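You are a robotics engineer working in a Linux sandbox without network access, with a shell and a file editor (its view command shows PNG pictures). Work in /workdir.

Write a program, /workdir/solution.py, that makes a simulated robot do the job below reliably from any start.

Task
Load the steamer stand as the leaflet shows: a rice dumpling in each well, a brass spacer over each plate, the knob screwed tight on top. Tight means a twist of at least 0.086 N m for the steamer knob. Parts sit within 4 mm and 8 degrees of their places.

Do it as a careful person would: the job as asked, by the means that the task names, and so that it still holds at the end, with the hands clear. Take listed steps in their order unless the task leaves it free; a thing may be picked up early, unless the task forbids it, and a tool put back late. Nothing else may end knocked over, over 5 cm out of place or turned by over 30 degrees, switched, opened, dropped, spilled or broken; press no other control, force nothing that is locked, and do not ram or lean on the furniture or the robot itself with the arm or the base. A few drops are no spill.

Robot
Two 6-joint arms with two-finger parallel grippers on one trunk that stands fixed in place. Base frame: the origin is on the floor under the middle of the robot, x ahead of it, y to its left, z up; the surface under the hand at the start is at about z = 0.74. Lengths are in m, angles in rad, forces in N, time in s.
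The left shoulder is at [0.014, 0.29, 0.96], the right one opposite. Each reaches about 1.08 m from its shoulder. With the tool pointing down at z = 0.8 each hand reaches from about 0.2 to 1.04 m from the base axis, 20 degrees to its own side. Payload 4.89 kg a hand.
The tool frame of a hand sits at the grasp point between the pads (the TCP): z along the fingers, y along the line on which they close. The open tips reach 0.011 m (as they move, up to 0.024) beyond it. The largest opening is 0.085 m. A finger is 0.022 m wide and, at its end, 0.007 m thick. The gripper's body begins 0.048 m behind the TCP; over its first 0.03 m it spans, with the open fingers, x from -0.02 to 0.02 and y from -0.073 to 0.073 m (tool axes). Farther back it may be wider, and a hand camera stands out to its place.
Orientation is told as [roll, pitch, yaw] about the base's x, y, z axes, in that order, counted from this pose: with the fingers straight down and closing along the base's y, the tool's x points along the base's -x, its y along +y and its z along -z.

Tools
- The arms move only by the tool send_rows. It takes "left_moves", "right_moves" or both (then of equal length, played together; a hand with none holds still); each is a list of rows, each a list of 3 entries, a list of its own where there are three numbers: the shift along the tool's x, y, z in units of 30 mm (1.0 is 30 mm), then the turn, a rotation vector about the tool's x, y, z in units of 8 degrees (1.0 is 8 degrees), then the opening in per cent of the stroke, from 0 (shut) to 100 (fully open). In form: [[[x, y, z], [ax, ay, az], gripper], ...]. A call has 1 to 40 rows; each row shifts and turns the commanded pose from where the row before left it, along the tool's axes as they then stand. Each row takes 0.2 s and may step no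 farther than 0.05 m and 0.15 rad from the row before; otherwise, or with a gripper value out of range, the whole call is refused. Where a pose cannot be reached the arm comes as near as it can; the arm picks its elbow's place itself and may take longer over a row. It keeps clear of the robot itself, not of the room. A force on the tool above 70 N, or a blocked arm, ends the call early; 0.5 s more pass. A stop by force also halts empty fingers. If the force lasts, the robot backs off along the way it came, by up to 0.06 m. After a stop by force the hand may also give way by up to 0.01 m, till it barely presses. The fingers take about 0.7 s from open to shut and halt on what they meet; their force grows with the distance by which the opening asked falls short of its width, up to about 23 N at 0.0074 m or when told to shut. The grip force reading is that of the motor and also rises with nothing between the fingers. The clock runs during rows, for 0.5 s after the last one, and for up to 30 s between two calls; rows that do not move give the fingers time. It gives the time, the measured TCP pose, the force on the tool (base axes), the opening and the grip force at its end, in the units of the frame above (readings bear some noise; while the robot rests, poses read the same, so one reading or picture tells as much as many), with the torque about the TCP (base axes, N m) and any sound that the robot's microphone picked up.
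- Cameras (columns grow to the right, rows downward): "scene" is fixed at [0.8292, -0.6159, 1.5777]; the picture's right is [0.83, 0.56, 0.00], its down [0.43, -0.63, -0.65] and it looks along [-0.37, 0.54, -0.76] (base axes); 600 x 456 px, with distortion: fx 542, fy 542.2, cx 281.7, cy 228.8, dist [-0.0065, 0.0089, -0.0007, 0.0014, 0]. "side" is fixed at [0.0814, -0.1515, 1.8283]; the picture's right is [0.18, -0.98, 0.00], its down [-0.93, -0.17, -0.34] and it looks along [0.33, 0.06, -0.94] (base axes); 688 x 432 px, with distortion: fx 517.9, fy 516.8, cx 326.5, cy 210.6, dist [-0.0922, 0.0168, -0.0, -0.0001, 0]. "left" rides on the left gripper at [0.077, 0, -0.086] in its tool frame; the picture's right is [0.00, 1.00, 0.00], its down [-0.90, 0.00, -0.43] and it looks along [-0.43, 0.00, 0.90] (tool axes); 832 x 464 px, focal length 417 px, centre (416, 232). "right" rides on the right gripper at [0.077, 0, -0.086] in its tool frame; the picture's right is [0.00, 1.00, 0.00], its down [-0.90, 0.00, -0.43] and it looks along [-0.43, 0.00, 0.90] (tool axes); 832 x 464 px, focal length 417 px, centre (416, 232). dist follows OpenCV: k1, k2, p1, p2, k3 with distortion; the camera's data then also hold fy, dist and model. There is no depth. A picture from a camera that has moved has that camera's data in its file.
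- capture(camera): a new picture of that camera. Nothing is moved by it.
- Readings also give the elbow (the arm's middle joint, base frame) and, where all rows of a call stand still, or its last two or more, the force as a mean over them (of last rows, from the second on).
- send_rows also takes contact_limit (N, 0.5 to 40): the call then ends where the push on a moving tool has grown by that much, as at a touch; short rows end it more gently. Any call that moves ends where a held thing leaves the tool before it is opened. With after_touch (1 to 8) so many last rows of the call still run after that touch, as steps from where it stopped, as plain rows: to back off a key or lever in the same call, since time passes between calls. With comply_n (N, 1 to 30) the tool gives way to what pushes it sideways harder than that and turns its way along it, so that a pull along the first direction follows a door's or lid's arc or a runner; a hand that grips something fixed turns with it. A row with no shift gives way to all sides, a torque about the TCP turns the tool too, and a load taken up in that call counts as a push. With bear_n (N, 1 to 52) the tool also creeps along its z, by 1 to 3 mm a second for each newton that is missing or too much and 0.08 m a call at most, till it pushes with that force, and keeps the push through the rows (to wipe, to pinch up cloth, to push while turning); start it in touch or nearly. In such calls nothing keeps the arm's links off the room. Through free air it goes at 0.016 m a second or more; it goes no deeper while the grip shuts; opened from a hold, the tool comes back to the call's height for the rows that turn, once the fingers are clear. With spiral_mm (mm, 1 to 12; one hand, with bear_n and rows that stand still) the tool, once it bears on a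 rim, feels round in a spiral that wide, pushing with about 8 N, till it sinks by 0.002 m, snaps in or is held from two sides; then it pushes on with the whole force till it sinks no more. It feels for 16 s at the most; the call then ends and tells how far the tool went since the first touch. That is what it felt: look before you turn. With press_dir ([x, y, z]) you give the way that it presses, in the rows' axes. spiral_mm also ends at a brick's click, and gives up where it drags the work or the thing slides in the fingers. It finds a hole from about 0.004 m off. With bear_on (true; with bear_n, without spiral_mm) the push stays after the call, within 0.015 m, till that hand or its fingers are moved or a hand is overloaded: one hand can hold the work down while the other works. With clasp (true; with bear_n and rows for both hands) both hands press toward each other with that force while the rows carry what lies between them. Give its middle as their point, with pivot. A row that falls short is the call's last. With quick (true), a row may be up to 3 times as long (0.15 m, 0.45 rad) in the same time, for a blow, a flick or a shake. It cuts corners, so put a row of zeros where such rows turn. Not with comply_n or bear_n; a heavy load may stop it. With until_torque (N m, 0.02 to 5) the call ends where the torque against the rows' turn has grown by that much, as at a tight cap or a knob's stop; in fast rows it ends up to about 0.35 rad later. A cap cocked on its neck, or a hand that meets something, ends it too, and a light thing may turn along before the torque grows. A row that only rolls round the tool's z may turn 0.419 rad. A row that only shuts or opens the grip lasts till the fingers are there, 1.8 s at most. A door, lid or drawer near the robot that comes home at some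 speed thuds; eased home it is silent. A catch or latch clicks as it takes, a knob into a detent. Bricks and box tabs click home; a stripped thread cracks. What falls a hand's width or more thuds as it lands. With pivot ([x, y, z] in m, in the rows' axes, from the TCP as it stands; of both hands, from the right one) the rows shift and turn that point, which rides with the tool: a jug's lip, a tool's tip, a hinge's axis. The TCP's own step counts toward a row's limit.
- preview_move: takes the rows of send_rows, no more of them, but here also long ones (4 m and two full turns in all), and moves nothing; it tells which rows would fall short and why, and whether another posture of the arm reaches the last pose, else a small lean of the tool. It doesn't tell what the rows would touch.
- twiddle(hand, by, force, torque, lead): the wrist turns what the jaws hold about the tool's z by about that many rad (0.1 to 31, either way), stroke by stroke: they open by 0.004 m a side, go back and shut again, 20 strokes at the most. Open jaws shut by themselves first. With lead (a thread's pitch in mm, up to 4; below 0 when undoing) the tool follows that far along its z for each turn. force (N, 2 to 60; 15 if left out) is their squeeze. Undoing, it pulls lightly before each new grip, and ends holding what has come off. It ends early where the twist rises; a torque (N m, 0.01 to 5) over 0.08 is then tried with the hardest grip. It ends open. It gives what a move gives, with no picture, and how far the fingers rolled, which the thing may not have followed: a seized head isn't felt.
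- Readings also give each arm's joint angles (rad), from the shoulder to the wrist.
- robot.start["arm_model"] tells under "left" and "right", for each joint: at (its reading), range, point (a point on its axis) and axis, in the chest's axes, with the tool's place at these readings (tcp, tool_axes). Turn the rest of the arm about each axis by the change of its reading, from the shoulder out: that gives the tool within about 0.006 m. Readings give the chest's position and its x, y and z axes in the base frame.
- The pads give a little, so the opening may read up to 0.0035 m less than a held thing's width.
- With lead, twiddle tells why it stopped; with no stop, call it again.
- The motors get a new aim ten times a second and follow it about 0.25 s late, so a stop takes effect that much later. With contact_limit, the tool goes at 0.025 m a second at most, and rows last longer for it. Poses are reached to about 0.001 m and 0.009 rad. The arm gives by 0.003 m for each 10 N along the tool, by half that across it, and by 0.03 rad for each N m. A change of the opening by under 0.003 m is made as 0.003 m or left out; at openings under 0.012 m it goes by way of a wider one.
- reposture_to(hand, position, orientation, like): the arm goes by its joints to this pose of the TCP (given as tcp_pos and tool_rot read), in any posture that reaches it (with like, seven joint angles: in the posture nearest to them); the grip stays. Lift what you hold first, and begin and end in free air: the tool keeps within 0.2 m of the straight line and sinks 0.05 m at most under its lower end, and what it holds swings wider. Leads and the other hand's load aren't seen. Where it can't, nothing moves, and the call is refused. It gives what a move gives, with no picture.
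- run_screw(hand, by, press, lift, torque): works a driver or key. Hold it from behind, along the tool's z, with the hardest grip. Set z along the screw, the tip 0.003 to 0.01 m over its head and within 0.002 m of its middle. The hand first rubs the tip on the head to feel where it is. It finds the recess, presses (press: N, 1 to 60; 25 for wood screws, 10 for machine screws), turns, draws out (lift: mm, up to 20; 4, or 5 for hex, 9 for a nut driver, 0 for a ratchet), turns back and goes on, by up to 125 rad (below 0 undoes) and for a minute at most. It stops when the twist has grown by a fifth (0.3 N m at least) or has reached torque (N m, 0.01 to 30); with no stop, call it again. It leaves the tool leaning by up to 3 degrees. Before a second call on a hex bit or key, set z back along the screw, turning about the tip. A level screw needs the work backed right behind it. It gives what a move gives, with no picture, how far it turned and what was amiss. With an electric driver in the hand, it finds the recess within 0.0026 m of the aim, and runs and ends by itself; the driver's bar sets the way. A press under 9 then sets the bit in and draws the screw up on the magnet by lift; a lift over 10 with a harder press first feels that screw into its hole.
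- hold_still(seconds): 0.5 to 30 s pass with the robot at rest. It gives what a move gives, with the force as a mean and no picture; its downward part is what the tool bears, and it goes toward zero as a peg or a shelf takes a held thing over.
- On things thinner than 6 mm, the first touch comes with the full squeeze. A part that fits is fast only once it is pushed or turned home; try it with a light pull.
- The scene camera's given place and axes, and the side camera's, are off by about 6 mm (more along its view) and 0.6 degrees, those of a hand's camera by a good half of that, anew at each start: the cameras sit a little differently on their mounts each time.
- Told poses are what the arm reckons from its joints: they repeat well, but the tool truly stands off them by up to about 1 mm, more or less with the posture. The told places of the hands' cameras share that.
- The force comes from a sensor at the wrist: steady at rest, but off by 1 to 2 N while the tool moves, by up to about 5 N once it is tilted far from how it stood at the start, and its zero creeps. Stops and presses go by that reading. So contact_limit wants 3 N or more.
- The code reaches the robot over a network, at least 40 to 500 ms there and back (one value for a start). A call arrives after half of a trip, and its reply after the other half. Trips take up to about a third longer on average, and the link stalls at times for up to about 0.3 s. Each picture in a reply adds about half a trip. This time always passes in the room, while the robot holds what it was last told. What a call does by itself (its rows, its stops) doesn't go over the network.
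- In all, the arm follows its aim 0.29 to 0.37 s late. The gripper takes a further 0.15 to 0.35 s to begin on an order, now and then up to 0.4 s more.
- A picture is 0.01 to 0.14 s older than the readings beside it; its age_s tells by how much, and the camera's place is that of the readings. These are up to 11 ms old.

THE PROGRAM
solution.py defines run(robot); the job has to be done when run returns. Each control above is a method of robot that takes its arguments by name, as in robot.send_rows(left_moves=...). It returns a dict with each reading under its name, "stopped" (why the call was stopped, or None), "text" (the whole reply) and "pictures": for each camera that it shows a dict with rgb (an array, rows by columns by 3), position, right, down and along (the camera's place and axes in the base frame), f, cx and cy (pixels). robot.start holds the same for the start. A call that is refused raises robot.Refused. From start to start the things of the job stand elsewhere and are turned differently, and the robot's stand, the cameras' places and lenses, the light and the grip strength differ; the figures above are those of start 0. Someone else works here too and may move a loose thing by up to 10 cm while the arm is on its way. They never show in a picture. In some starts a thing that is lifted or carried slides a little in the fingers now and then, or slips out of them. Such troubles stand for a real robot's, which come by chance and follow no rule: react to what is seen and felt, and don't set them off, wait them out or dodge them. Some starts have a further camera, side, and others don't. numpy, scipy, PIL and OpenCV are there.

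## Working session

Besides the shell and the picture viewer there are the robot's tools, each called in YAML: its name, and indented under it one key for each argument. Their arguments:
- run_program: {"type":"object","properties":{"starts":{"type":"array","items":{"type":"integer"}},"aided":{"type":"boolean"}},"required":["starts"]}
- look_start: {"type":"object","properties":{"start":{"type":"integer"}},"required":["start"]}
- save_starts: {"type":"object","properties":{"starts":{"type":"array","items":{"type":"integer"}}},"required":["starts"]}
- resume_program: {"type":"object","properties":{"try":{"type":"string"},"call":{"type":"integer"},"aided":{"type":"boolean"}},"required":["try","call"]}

Start 0 reads:
time_s: 0.0
left_tcp_pos: [0.55, 0.1061, 1.0213]
left_tool_rot: [0.0, 0.002, 0.002]
left_force: [0.0, 0.0, 0.0]
left_torque: [0.0, 0.0, 0.0]
left_gripper_width: 0.0852
left_gripper_force: 0.1
left_joint angles: [0.337, 0.216, 0.0, 1.644, 1.859, 1.571, 0.339]
left_elbow: [0.143, 0.3832, 1.3751]
right_tcp_pos: [0.6039, -0.5101, 1.0308]
right_tool_rot: [0.0, 0.0, 0.0]
right_force: [0.0, 0.0, 0.0]
right_torque: [0.0, 0.0, 0.0]
right_gripper_width: 0.0852
right_gripper_force: 0.1
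right_joint angles: [-0.41, 0.136, 0.0, 1.714, 1.85, 1.571, -0.41]
right_elbow: [0.1159, -0.4367, 1.3809]
chest position: [-0.0, 0.0, 0.96]
chest axes: [[1.0, 0.0004, 0.0], [-0.0004, 1.0, 0.0], [0.0, 0.0, 1.0]]
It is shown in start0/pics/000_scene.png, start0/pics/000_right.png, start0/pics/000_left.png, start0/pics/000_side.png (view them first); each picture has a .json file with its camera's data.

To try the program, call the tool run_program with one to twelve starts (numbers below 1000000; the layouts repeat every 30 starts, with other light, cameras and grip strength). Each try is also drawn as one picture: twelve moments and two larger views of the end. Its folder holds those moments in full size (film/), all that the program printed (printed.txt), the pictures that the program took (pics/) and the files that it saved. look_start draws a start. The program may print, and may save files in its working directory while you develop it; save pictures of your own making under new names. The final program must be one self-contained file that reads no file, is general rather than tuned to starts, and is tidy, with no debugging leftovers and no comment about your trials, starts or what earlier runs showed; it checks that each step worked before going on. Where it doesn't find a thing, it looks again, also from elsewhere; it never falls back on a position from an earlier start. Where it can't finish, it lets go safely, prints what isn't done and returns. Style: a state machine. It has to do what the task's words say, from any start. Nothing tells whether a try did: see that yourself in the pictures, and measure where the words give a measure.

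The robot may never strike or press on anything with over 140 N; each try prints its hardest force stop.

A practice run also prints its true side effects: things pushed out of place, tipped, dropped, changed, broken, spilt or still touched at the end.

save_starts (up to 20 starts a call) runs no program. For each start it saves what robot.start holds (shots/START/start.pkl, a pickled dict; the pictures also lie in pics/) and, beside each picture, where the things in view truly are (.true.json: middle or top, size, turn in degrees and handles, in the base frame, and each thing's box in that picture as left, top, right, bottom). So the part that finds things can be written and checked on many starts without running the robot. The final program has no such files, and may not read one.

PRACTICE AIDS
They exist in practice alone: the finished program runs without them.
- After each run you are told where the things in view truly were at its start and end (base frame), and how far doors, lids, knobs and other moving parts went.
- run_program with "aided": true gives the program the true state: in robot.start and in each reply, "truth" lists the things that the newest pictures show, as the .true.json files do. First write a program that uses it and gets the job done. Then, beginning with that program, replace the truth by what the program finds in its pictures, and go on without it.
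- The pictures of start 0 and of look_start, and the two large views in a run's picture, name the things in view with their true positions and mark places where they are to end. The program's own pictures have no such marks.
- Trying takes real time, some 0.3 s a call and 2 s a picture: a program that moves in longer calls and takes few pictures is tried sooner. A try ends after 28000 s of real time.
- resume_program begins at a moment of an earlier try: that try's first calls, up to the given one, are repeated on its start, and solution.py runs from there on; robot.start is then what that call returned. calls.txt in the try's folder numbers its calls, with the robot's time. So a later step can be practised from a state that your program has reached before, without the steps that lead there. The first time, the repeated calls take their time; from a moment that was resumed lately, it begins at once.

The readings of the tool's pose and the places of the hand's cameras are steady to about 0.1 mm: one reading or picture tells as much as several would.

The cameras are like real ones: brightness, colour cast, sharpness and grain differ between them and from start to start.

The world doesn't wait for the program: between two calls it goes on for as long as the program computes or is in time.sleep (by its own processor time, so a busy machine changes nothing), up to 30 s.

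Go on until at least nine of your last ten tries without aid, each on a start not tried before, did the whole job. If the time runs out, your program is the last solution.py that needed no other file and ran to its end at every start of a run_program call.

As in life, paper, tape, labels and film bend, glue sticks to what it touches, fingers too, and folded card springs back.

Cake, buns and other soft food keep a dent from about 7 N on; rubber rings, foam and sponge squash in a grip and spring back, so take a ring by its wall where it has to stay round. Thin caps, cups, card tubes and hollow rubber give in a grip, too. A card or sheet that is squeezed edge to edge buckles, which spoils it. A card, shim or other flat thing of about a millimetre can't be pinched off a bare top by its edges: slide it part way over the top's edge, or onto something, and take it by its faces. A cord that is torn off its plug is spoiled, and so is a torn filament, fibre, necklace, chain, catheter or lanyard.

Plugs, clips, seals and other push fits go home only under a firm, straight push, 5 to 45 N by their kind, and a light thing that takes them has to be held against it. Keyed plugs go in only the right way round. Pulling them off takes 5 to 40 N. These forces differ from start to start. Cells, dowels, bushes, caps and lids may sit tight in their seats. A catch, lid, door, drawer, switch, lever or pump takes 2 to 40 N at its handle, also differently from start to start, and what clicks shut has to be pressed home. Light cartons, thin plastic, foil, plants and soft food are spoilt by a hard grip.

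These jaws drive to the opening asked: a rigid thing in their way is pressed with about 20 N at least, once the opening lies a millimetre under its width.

```bash
cd /workdir; ls -laR . | head -60; nproc; free -g; python3 -c "import cv2, numpy, scipy; print(cv2.__version__, numpy.__version__, scipy.__version__)"; python3 --version
```

```text
.:
total 16
drwxr-xr-x  4 agent agent 4096 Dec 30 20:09 .
drwxr-xr-x 22 root  root  4096 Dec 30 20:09 ..
drwxr-xr-x  2 agent agent 4096 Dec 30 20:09 pics
drwxr-xr-x  3 agent agent 4096 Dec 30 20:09 start0

./pics:
total 8
drwxr-xr-x 2 agent agent 4096 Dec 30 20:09 .
drwxr-xr-x 4 agent agent 4096 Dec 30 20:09 ..

./start0:
total 12
drwxr-xr-x 3 agent agent 4096 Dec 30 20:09 .
drwxr-xr-x 4 agent agent 4096 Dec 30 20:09 ..
drwxr-xr-x 2 agent agent 4096 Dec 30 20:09 pics

./start0/pics:
total 2040
drwxr-xr-x 2 agent agent   4096 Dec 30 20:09 .
drwxr-xr-x 3 agent agent   4096 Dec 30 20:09 ..
-rw-r--r-- 1 agent agent    194 Jan  1  1970 000_left.json
-rw-r--r-- 1 agent agent 561485 Jan  1  1970 000_left.png
-rw-r--r-- 1 agent agent    196 Jan  1  1970 000_right.json
-rw-r--r-- 1 agent agent 553752 Jan  1  1970 000_right.png
-rw-r--r-- 1 agent agent    276 Jan  1  1970 000_scene.json
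-rw-r--r-- 1 agent agent 462295 Jan  1  1970 000_scene.png
-rw-r--r-- 1 agent agent    276 Jan  1  1970 000_side.json
-rw-r--r-- 1 agent agent 478482 Jan  1  1970 000_side.png
2
               total        used        free      shared  buff/cache   available
Mem:               3           0           3           0           0           3
Swap:              0           0           0
4.12.0 2.3.5 1.16.1
Python 3.13.15
```

View /workdir/start0/pics/000_scene.png

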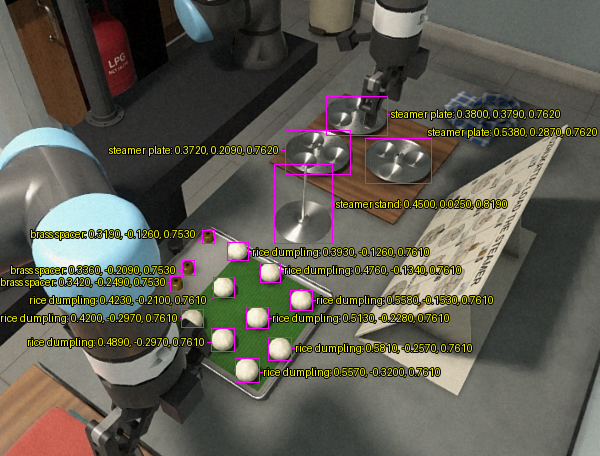

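View /workdir/start0/pics/000_right.png

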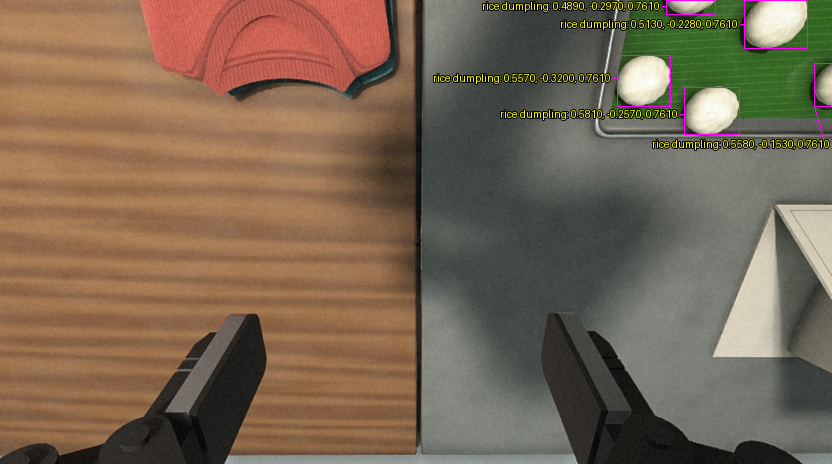

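View /workdir/start0/pics/000_left.png

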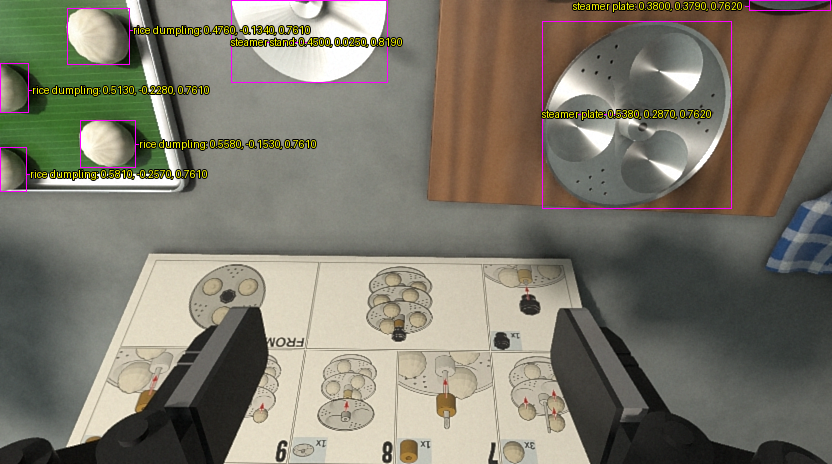

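View /workdir/start0/pics/000_side.png

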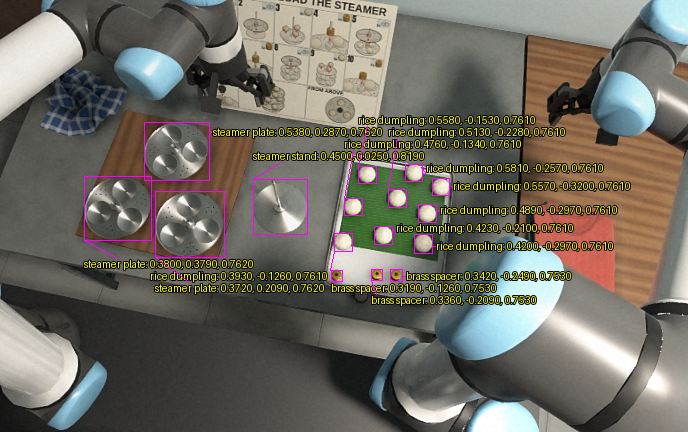

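save_starts:
  starts: [0,1,2,3,4,5,6,7,8,9,10,11,12,13,14,15,16,17,18,19]

```text
shots/0: start.pkl, pics/000_scene.true.json, pics/000_right.true.json, pics/000_left.true.json, pics/000_side.true.json
shots/1: start.pkl, pics/000_scene.true.json, pics/000_right.true.json, pics/000_left.true.json, pics/000_side.true.json
shots/2: start.pkl, pics/000_scene.true.json, pics/000_right.true.json, pics/000_left.true.json, pics/000_side.true.json
shots/3: start.pkl, pics/000_scene.true.json, pics/000_right.true.json, pics/000_left.true.json, pics/000_side.true.json
shots/4: start.pkl, pics/000_scene.true.json, pics/000_right.true.json, pics/000_left.true.json, pics/000_side.true.json
shots/5: start.pkl, pics/000_scene.true.json, pics/000_right.true.json, pics/000_left.true.json, pics/000_side.true.json
shots/6: start.pkl, pics/000_scene.true.json, pics/000_right.true.json, pics/000_left.true.json, pics/000_side.true.json
shots/7: start.pkl, pics/000_scene.true.json, pics/000_right.true.json, pics/000_left.true.json, pics/000_side.true.json
shots/8: start.pkl, pics/000_scene.true.json, pics/000_right.true.json, pics/000_left.true.json, pics/000_side.true.json
shots/9: start.pkl, pics/000_scene.true.json, pics/000_right.true.json, pics/000_left.true.json, pics/000_side.true.json
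shots/10: start.pkl, pics/000_scene.true.json, pics/000_right.true.json, pics/000_left.true.json, pics/000_side.true.json
shots/11: start.pkl, pics/000_scene.true.json, pics/000_right.true.json, pics/000_left.true.json, pics/000_side.true.json
shots/12: start.pkl, pics/000_scene.true.json, pics/000_right.true.json, pics/000_left.true.json, pics/000_side.true.json
shots/13: start.pkl, pics/000_scene.true.json, pics/000_right.true.json, pics/000_left.true.json, pics/000_side.true.json
shots/14: start.pkl, pics/000_scene.true.json, pics/000_right.true.json, pics/000_left.true.json, pics/000_side.true.json
shots/15: start.pkl, pics/000_scene.true.json, pics/000_right.true.json, pics/000_left.true.json, pics/000_side.true.json
shots/16: start.pkl, pics/000_scene.true.json, pics/000_right.true.json, pics/000_left.true.json, pics/000_side.true.json
shots/17: start.pkl, pics/000_scene.true.json, pics/000_right.true.json, pics/000_left.true.json, pics/000_side.true.json
shots/18: start.pkl, pics/000_scene.true.json, pics/000_right.true.json, pics/000_left.true.json, pics/000_side.true.json
shots/19: start.pkl, pics/000_scene.true.json, pics/000_right.true.json, pics/000_left.true.json, pics/000_side.true.json
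```

```bash
cd /workdir; cat start0/pics/*.json; ls -R shots | head -40
```

```text
{"position": [0.474, 0.106, 1.1084], "right": [0.0002, 1.0, -0.0017], "down": [0.9035, 0.0006, 0.4285], "along": [0.4285, -0.0016, -0.9035], "f": 417.0, "cx": 416.0, "cy": 232.0, "age_s": 0.101}{"position": [0.526, -0.5099, 1.1175], "right": [0.0006, 1.0, -0.0017], "down": [0.9029, 0.0002, 0.4297], "along": [0.4297, -0.0018, -0.9029], "f": 417.0, "cx": 416.0, "cy": 232.0, "age_s": 0.111}{"position": [0.8292, -0.6159, 1.5777], "right": [0.8254, 0.5645, 0.0], "down": [0.4298, -0.6285, -0.6483], "along": [-0.366, 0.5351, -0.7614], "f": 542.0, "cx": 281.7, "cy": 228.8, "fy": 542.2, "dist": [-0.0065, 0.0089, -0.0007, 0.0014, 0], "model": "radial", "age_s": 0.102}{"position": [0.0814, -0.1515, 1.8283], "right": [0.1831, -0.9831, 0.0], "down": [-0.9256, -0.1724, -0.3371], "along": [0.3314, 0.0617, -0.9415], "f": 517.9, "cx": 326.5, "cy": 210.6, "fy": 516.8, "dist": [-0.0922, 0.0168, -0.0, -0.0001, 0], "model": "radial", "age_s": 0.102}shots:
0
1
10
11
12
13
14
15
16
17
18
19
2
3
4
5
6
7
8
9

shots/0:
pics
start.pkl

shots/0/pics:
000_left.json
000_left.png
000_left.true.json
000_right.json
000_right.png
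000_right.true.json
000_scene.json
000_scene.png
000_scene.true.json
000_side.json
000_side.png
000_side.true.json
```

save_starts:
  starts: [20,21,22,23,24,25,26,27,28,29]

```text
shots/20: start.pkl, pics/000_scene.true.json, pics/000_right.true.json, pics/000_left.true.json, pics/000_side.true.json
shots/21: start.pkl, pics/000_scene.true.json, pics/000_right.true.json, pics/000_left.true.json, pics/000_side.true.json
shots/22: start.pkl, pics/000_scene.true.json, pics/000_right.true.json, pics/000_left.true.json, pics/000_side.true.json
shots/23: start.pkl, pics/000_scene.true.json, pics/000_right.true.json, pics/000_left.true.json, pics/000_side.true.json
shots/24: start.pkl, pics/000_scene.true.json, pics/000_right.true.json, pics/000_left.true.json, pics/000_side.true.json
shots/25: start.pkl, pics/000_scene.true.json, pics/000_right.true.json, pics/000_left.true.json, pics/000_side.true.json
shots/26: start.pkl, pics/000_scene.true.json, pics/000_right.true.json, pics/000_left.true.json, pics/000_side.true.json
shots/27: start.pkl, pics/000_scene.true.json, pics/000_right.true.json, pics/000_left.true.json, pics/000_side.true.json
shots/28: start.pkl, pics/000_scene.true.json, pics/000_right.true.json, pics/000_left.true.json, pics/000_side.true.json
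shots/29: start.pkl, pics/000_scene.true.json, pics/000_right.true.json, pics/000_left.true.json, pics/000_side.true.json
```

```bash
cd /workdir; cat shots/0/pics/000_side.true.json; echo; cat shots/1/pics/000_side.true.json; echo; python3 -c "
import pickle
s=pickle.load(open('shots/0/start.pkl','rb'))
for k,v in s.items():
    if k=='pictures':
        for c,p in v.items(): print(c,{a:(b if a!='rgb' else b.shape) for a,b in p.items()})
    else: print(k,repr(v))
"
```

```text
{"time_s": 0.0, "things": [{"name": "steamer stand", "centre": [0.45, 0.025, 0.819], "size": [0.12, 0.12, 0.159], "yaw": -78.0, "tilt": 0, "foot_top_z": [0.74, 0.899], "box": [253, 179, 307, 234]}, {"name": "steamer plate", "centre": [0.38, 0.379, 0.762], "size": [0.15, 0.148, 0.028], "yaw": -93.0, "tilt": 0, "foot_top_z": [0.748, 0.776], "box": [84, 176, 151, 240]}, {"name": "rice dumpling", "centre": [0.393, -0.126, 0.761], "size": [0.037, 0.037, 0.035], "yaw": -34.0, "tilt": 0, "foot_top_z": [0.744, 0.779], "box": [334, 233, 352, 251]}, {"name": "rice dumpling", "centre": [0.423, -0.21, 0.761], "size": [0.037, 0.037, 0.035], "yaw": 42.0, "tilt": 0, "foot_top_z": [0.744, 0.779], "box": [374, 226, 392, 244]}, {"name": "rice dumpling", "centre": [0.42, -0.297, 0.761], "size": [0.037, 0.037, 0.035], "yaw": 164.0, "tilt": 0, "foot_top_z": [0.744, 0.779], "box": [414, 234, 432, 253]}, {"name": "brass spacer", "centre": [0.319, -0.126, 0.753], "size": [0.022, 0.022, 0.018], "yaw": 49.0, "tilt": 0, "foot_top_z": [0.744, 0.762], "box": [331, 270, 342, 281]}, {"name": "steamer plate", "centre": [0.372, 0.209, 0.762], "size": [0.15, 0.148, 0.028], "yaw": -73.0, "tilt": 0, "foot_top_z": [0.748, 0.776], "box": [155, 191, 224, 257]}, {"name": "rice dumpling", "centre": [0.476, -0.134, 0.761], "size": [0.037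, 0.037, 0.035], "yaw": 70.0, "tilt": 0, "foot_top_z": [0.744, 0.779], "box": [344, 198, 362, 215]}, {"name": "rice dumpling", "centre": [0.513, -0.228, 0.761], "size": [0.037, 0.037, 0.035], "yaw": -139.0, "tilt": 0, "foot_top_z": [0.744, 0.779], "box": [388, 189, 406, 207]}, {"name": "rice dumpling", "centre": [0.489, -0.297, 0.761], "size": [0.037, 0.037, 0.035], "yaw": 164.0, "tilt": 0, "foot_top_z": [0.744, 0.779], "box": [418, 204, 436, 222]}, {"name": "brass spacer", "centre": [0.336, -0.209, 0.753], "size": [0.022, 0.022, 0.018], "yaw": -153.0, "tilt": 0, "foot_top_z": [0.744, 0.762], "box": [371, 269, 382, 280]}, {"name": "steamer plate", "centre": [0.538, 0.287, 0.762], "size": [0.15, 0.148, 0.028], "yaw": -53.0, "tilt": 0, "foot_top_z": [0.748, 0.776], "box": [144, 122, 209, 180]}, {"name": "rice dumpling", "centre": [0.558, -0.153, 0.761], "size": [0.037, 0.037, 0.035], "yaw": 90.0, "tilt": 0, "foot_top_z": [0.744, 0.779], "box": [358, 166, 376, 183]}, {"name": "rice dumpling", "centre": [0.581, -0.257, 0.761], "size": [0.037, 0.037, 0.035], "yaw": -99.0, "tilt": 0, "foot_top_z": [0.744, 0.779], "box": [405, 164, 422, 181]}, {"name": "rice dumpling", "centre": [0.557, -0.32, 0.761], "size": [0.037, 0.037, 0.035], "yaw": 120.0, "tilt": 0, "foot_top_z": [0.744, 0.779], "box": [432, 178, 449, 195]}, {"name": "brass spacer", "centre": [0.342, -0.249, 0.753], "size": [0.022, 0.022, 0.018], "yaw": 90.0, "tilt": 0, "foot_top_z": [0.744, 0.762], "box": [390, 269, 402, 281]}]}
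{"time_s": 0.0, "things": [{"name": "steamer stand", "centre": [0.448, 0.116, 0.819], "size": [0.12, 0.12, 0.159], "yaw": -29.0, "tilt": 0, "foot_top_z": [0.74, 0.899], "box": [296, 246, 358, 316]}, {"name": "steamer plate", "centre": [0.293, 0.486, 0.762], "size": [0.15, 0.148, 0.028], "yaw": -90.0, "tilt": 0, "foot_top_z": [0.748, 0.776], "box": [487, 226, 562, 292]}, {"name": "rice dumpling", "centre": [0.351, -0.05, 0.761], "size": [0.037, 0.037, 0.035], "yaw": 88.0, "tilt": 0, "foot_top_z": [0.744, 0.779], "box": [252, 214, 271, 232]}, {"name": "rice dumpling", "centre": [0.349, -0.122, 0.761], "size": [0.037, 0.037, 0.035], "yaw": 125.0, "tilt": 0, "foot_top_z": [0.744, 0.779], "box": [221, 205, 239, 223]}, {"name": "rice dumpling", "centre": [0.326, -0.213, 0.761], "size": [0.037, 0.037, 0.035], "yaw": -37.0, "tilt": 0, "foot_top_z": [0.744, 0.779], "box": [185, 187, 203, 205]}, {"name": "brass spacer", "centre": [0.274, -0.036, 0.753], "size": [0.022, 0.022, 0.018], "yaw": 88.0, "tilt": 0, "foot_top_z": [0.744, 0.762], "box": [274, 190, 285, 203]}, {"name": "steamer plate", "centre": [0.293, 0.316, 0.762], "size": [0.15, 0.148, 0.028], "yaw": -70.0, "tilt": 0, "foot_top_z": [0.748, 0.776], "box": [404, 210, 478, 271]}, {"name": "rice dumpling", "centre": [0.42, -0.052, 0.761], "size": [0.037, 0.037, 0.035], "yaw": 88.0, "tilt": 0, "foot_top_z": [0.744, 0.779], "box": [240, 241, 259, 260]}, {"name": "rice dumpling", "centre": [0.418, -0.124, 0.761], "size": [0.037, 0.037, 0.035], "yaw": 125.0, "tilt": 0, "foot_top_z": [0.744, 0.779], "box": [207, 232, 226, 251]}, {"name": "rice dumpling", "centre": [0.418, -0.213, 0.761], "size": [0.037, 0.037, 0.035], "yaw": 174.0, "tilt": 0, "foot_top_z": [0.744, 0.779], "box": [167, 222, 186, 241]}, {"name": "brass spacer", "centre":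 [0.268, -0.077, 0.753], "size": [0.022, 0.022, 0.018], "yaw": -170.0, "tilt": 0, "foot_top_z": [0.744, 0.762], "box": [257, 185, 268, 197]}, {"name": "steamer plate", "centre": [0.491, 0.45, 0.762], "size": [0.15, 0.148, 0.028], "yaw": 177.0, "tilt": 0, "foot_top_z": [0.748, 0.776], "box": [456, 306, 541, 388]}, {"name": "rice dumpling", "centre": [0.489, -0.054, 0.761], "size": [0.037, 0.037, 0.035], "yaw": 88.0, "tilt": 0, "foot_top_z": [0.744, 0.779], "box": [226, 270, 246, 290]}, {"name": "rice dumpling", "centre": [0.487, -0.126, 0.761], "size": [0.037, 0.037, 0.035], "yaw": 125.0, "tilt": 0, "foot_top_z": [0.744, 0.779], "box": [193, 260, 212, 280]}, {"name": "rice dumpling", "centre": [0.498, -0.207, 0.761], "size": [0.037, 0.037, 0.035], "yaw": -94.0, "tilt": 0, "foot_top_z": [0.744, 0.779], "box": [152, 256, 173, 275]}, {"name": "brass spacer", "centre": [0.276, -0.135, 0.753], "size": [0.022, 0.022, 0.018], "yaw": -90.0, "tilt": 0, "foot_top_z": [0.744, 0.762], "box": [232, 182, 242, 195]}]}
stopped None
text 'time_s: 0.0\nleft_tcp_pos: [0.55, 0.1061, 1.0213]\nleft_tool_rot: [0.0, 0.002, 0.002]\nleft_force: [0.0, 0.0, 0.0]\nleft_torque: [0.0, 0.0, 0.0]\nleft_gripper_width: 0.0852\nleft_gripper_force: 0.1\nleft_joint angles: [0.337, 0.216, 0.0, 1.644, 1.859, 1.571, 0.339]\nleft_elbow: [0.143, 0.3832, 1.3751]\nright_tcp_pos: [0.6039, -0.5101, 1.0308]\nright_tool_rot: [0.0, 0.0, 0.0]\nright_force: [0.0, 0.0, 0.0]\nright_torque: [0.0, 0.0, 0.0]\nright_gripper_width: 0.0852\nright_gripper_force: 0.1\nright_joint angles: [-0.41, 0.136, 0.0, 1.714, 1.85, 1.571, -0.41]\nright_elbow: [0.1159, -0.4367, 1.3809]\nchest position: [-0.0, 0.0, 0.96]\nchest axes: [[1.0, 0.0004, 0.0], [-0.0004, 1.0, 0.0], [0.0, 0.0, 1.0]]'
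time_s 0.0
left_tcp_pos [0.55, 0.1061, 1.0213]
left_tool_rot [0.0, 0.002, 0.002]
left_force [0.0, 0.0, 0.0]
left_torque [0.0, 0.0, 0.0]
left_gripper_width 0.0852
left_gripper_force 0.1
left_joint angles [0.337, 0.216, 0.0, 1.644, 1.859, 1.571, 0.339]
left_elbow [0.143, 0.3832, 1.3751]
right_tcp_pos [0.6039, -0.5101, 1.0308]
right_tool_rot [0.0, 0.0, 0.0]
right_force [0.0, 0.0, 0.0]
right_torque [0.0, 0.0, 0.0]
right_gripper_width 0.0852
right_gripper_force 0.1
right_joint angles [-0.41, 0.136, 0.0, 1.714, 1.85, 1.571, -0.41]
right_elbow [0.1159, -0.4367, 1.3809]
chest position [-0.0, 0.0, 0.96]
chest axes [[1.0, 0.0004, 0.0], [-0.0004, 1.0, 0.0], [0.0, 0.0, 1.0]]
scene {'position': array([ 0.8292, -0.6159,  1.5777]), 'right': array([0.8254, 0.5645, 0.    ]), 'down': array([ 0.4298, -0.6285, -0.6483]), 'along': array([-0.366 ,  0.5351, -0.7614]), 'f': 542.0, 'cx': 281.7, 'cy': 228.8, 'fy': 542.2, 'dist': array([-0.0065,  0.0089, -0.0007,  0.0014,  0.    ]), 'model': 'radial', 'age_s': 0.102, 'rgb': (456, 600, 3)}
right {'position': array([ 0.526 , -0.5099,  1.1175]), 'right': array([ 6.0e-04,  1.0e+00, -1.7e-03]), 'down': array([9.029e-01, 2.000e-04, 4.297e-01]), 'along': array([ 0.4297, -0.0018, -0.9029]), 'f': 417.0, 'cx': 416.0, 'cy': 232.0, 'age_s': 0.111, 'rgb': (464, 832, 3)}
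left {'position': array([0.474 , 0.106 , 1.1084]), 'right': array([ 2.0e-04,  1.0e+00, -1.7e-03]), 'down': array([9.035e-01, 6.000e-04, 4.285e-01]), 'along': array([ 0.4285, -0.0016, -0.9035]), 'f': 417.0, 'cx': 416.0, 'cy': 232.0, 'age_s': 0.101, 'rgb': (464, 832, 3)}
side {'position': array([ 0.0814, -0.1515,  1.8283]), 'right': array([ 0.1831, -0.9831,  0.    ]), 'down': array([-0.9256, -0.1724, -0.3371]), 'along': array([ 0.3314,  0.0617, -0.9415]), 'f': 517.9, 'cx': 326.5, 'cy': 210.6, 'fy': 516.8, 'dist': array([-0.0922,  0.0168, -0.    , -0.0001,  0.    ]), 'model': 'radial', 'age_s': 0.102, 'rgb': (432, 688, 3)}
arm_model {'left': {'at': [0.33755, 0.21572, 0.0, 1.64393, 1.85843, 1.57027, 0.33807], 'range': [[-2.96706, 2.96706], [-1.65806, 1.95477], [0.0, 0.0], [0.03491, 2.86234], [-1.15192, 4.76475], [-2.96706, 2.96706], [-3.05433, 3.05433]], 'point': [[0.06, 0.42, 0.0], [0.0143, 0.2898, 0.0], [0.0143, 0.2898, 0.0], [0.1435, 0.3833, 0.4151], [0.4981, 0.2588, 0.3034], [0.456, 0.139, 0.3034], [0.5502, 0.1059, 0.2033]], 'axis': [[0.0, 0.0, -1.0], [0.3312, 0.9436, 0.0], [0.0, 0.0, 0.0], [0.3312, 0.9436, 0.0], [-0.3312, -0.9436, 0.0], [0.9436, -0.3312, -0.0014], [0.0014, 0.0, 1.0]], 'slides': [False, False, False, False, False, False, False], 'tcp': [0.55, 0.1059, 0.0613], 'tool_axes': [[-1.0, -0.0005, 0.0014], [-0.0005, 1.0, 0.0], [-0.0014, 0.0, -1.0]]}, 'right': {'at': [-0.41033, 0.13683, 0.0, 1.71339, 1.85005, 1.57062, -0.4105], 'range': [[-2.96706, 2.96706], [-1.65806, 1.95477], [0.0, 0.0], [0.03491, 2.86234], [-1.15192, 4.76475], [-2.96706, 2.96706], [-3.05433, 3.05433]], 'point': [[0.06, -0.42, 0.0], [0.1151, -0.2935, 0.0], [0.1151, -0.2935, 0.0], [0.116, -0.4367, 0.421], [0.4615, -0.587, 0.3129], [0.5121, -0.4706, 0.3129], [0.6038, -0.5105, 0.2129]], 'axis': [[0.0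, 0.0, 1.0], [0.399, 0.917, 0.0], [0.0, 0.0, 0.0], [0.399, 0.917, 0.0], [-0.399, -0.917, 0.0], [-0.917, 0.399, 0.0002], [-0.0001, 0.0002, -1.0]], 'slides': [False, False, False, False, False, False, False], 'tcp': [0.6038, -0.5105, 0.0708], 'tool_axes': [[-1.0, -0.0001, 0.0001], [-0.0001, 1.0, 0.0002], [-0.0001, 0.0002, -1.0]]}}
```

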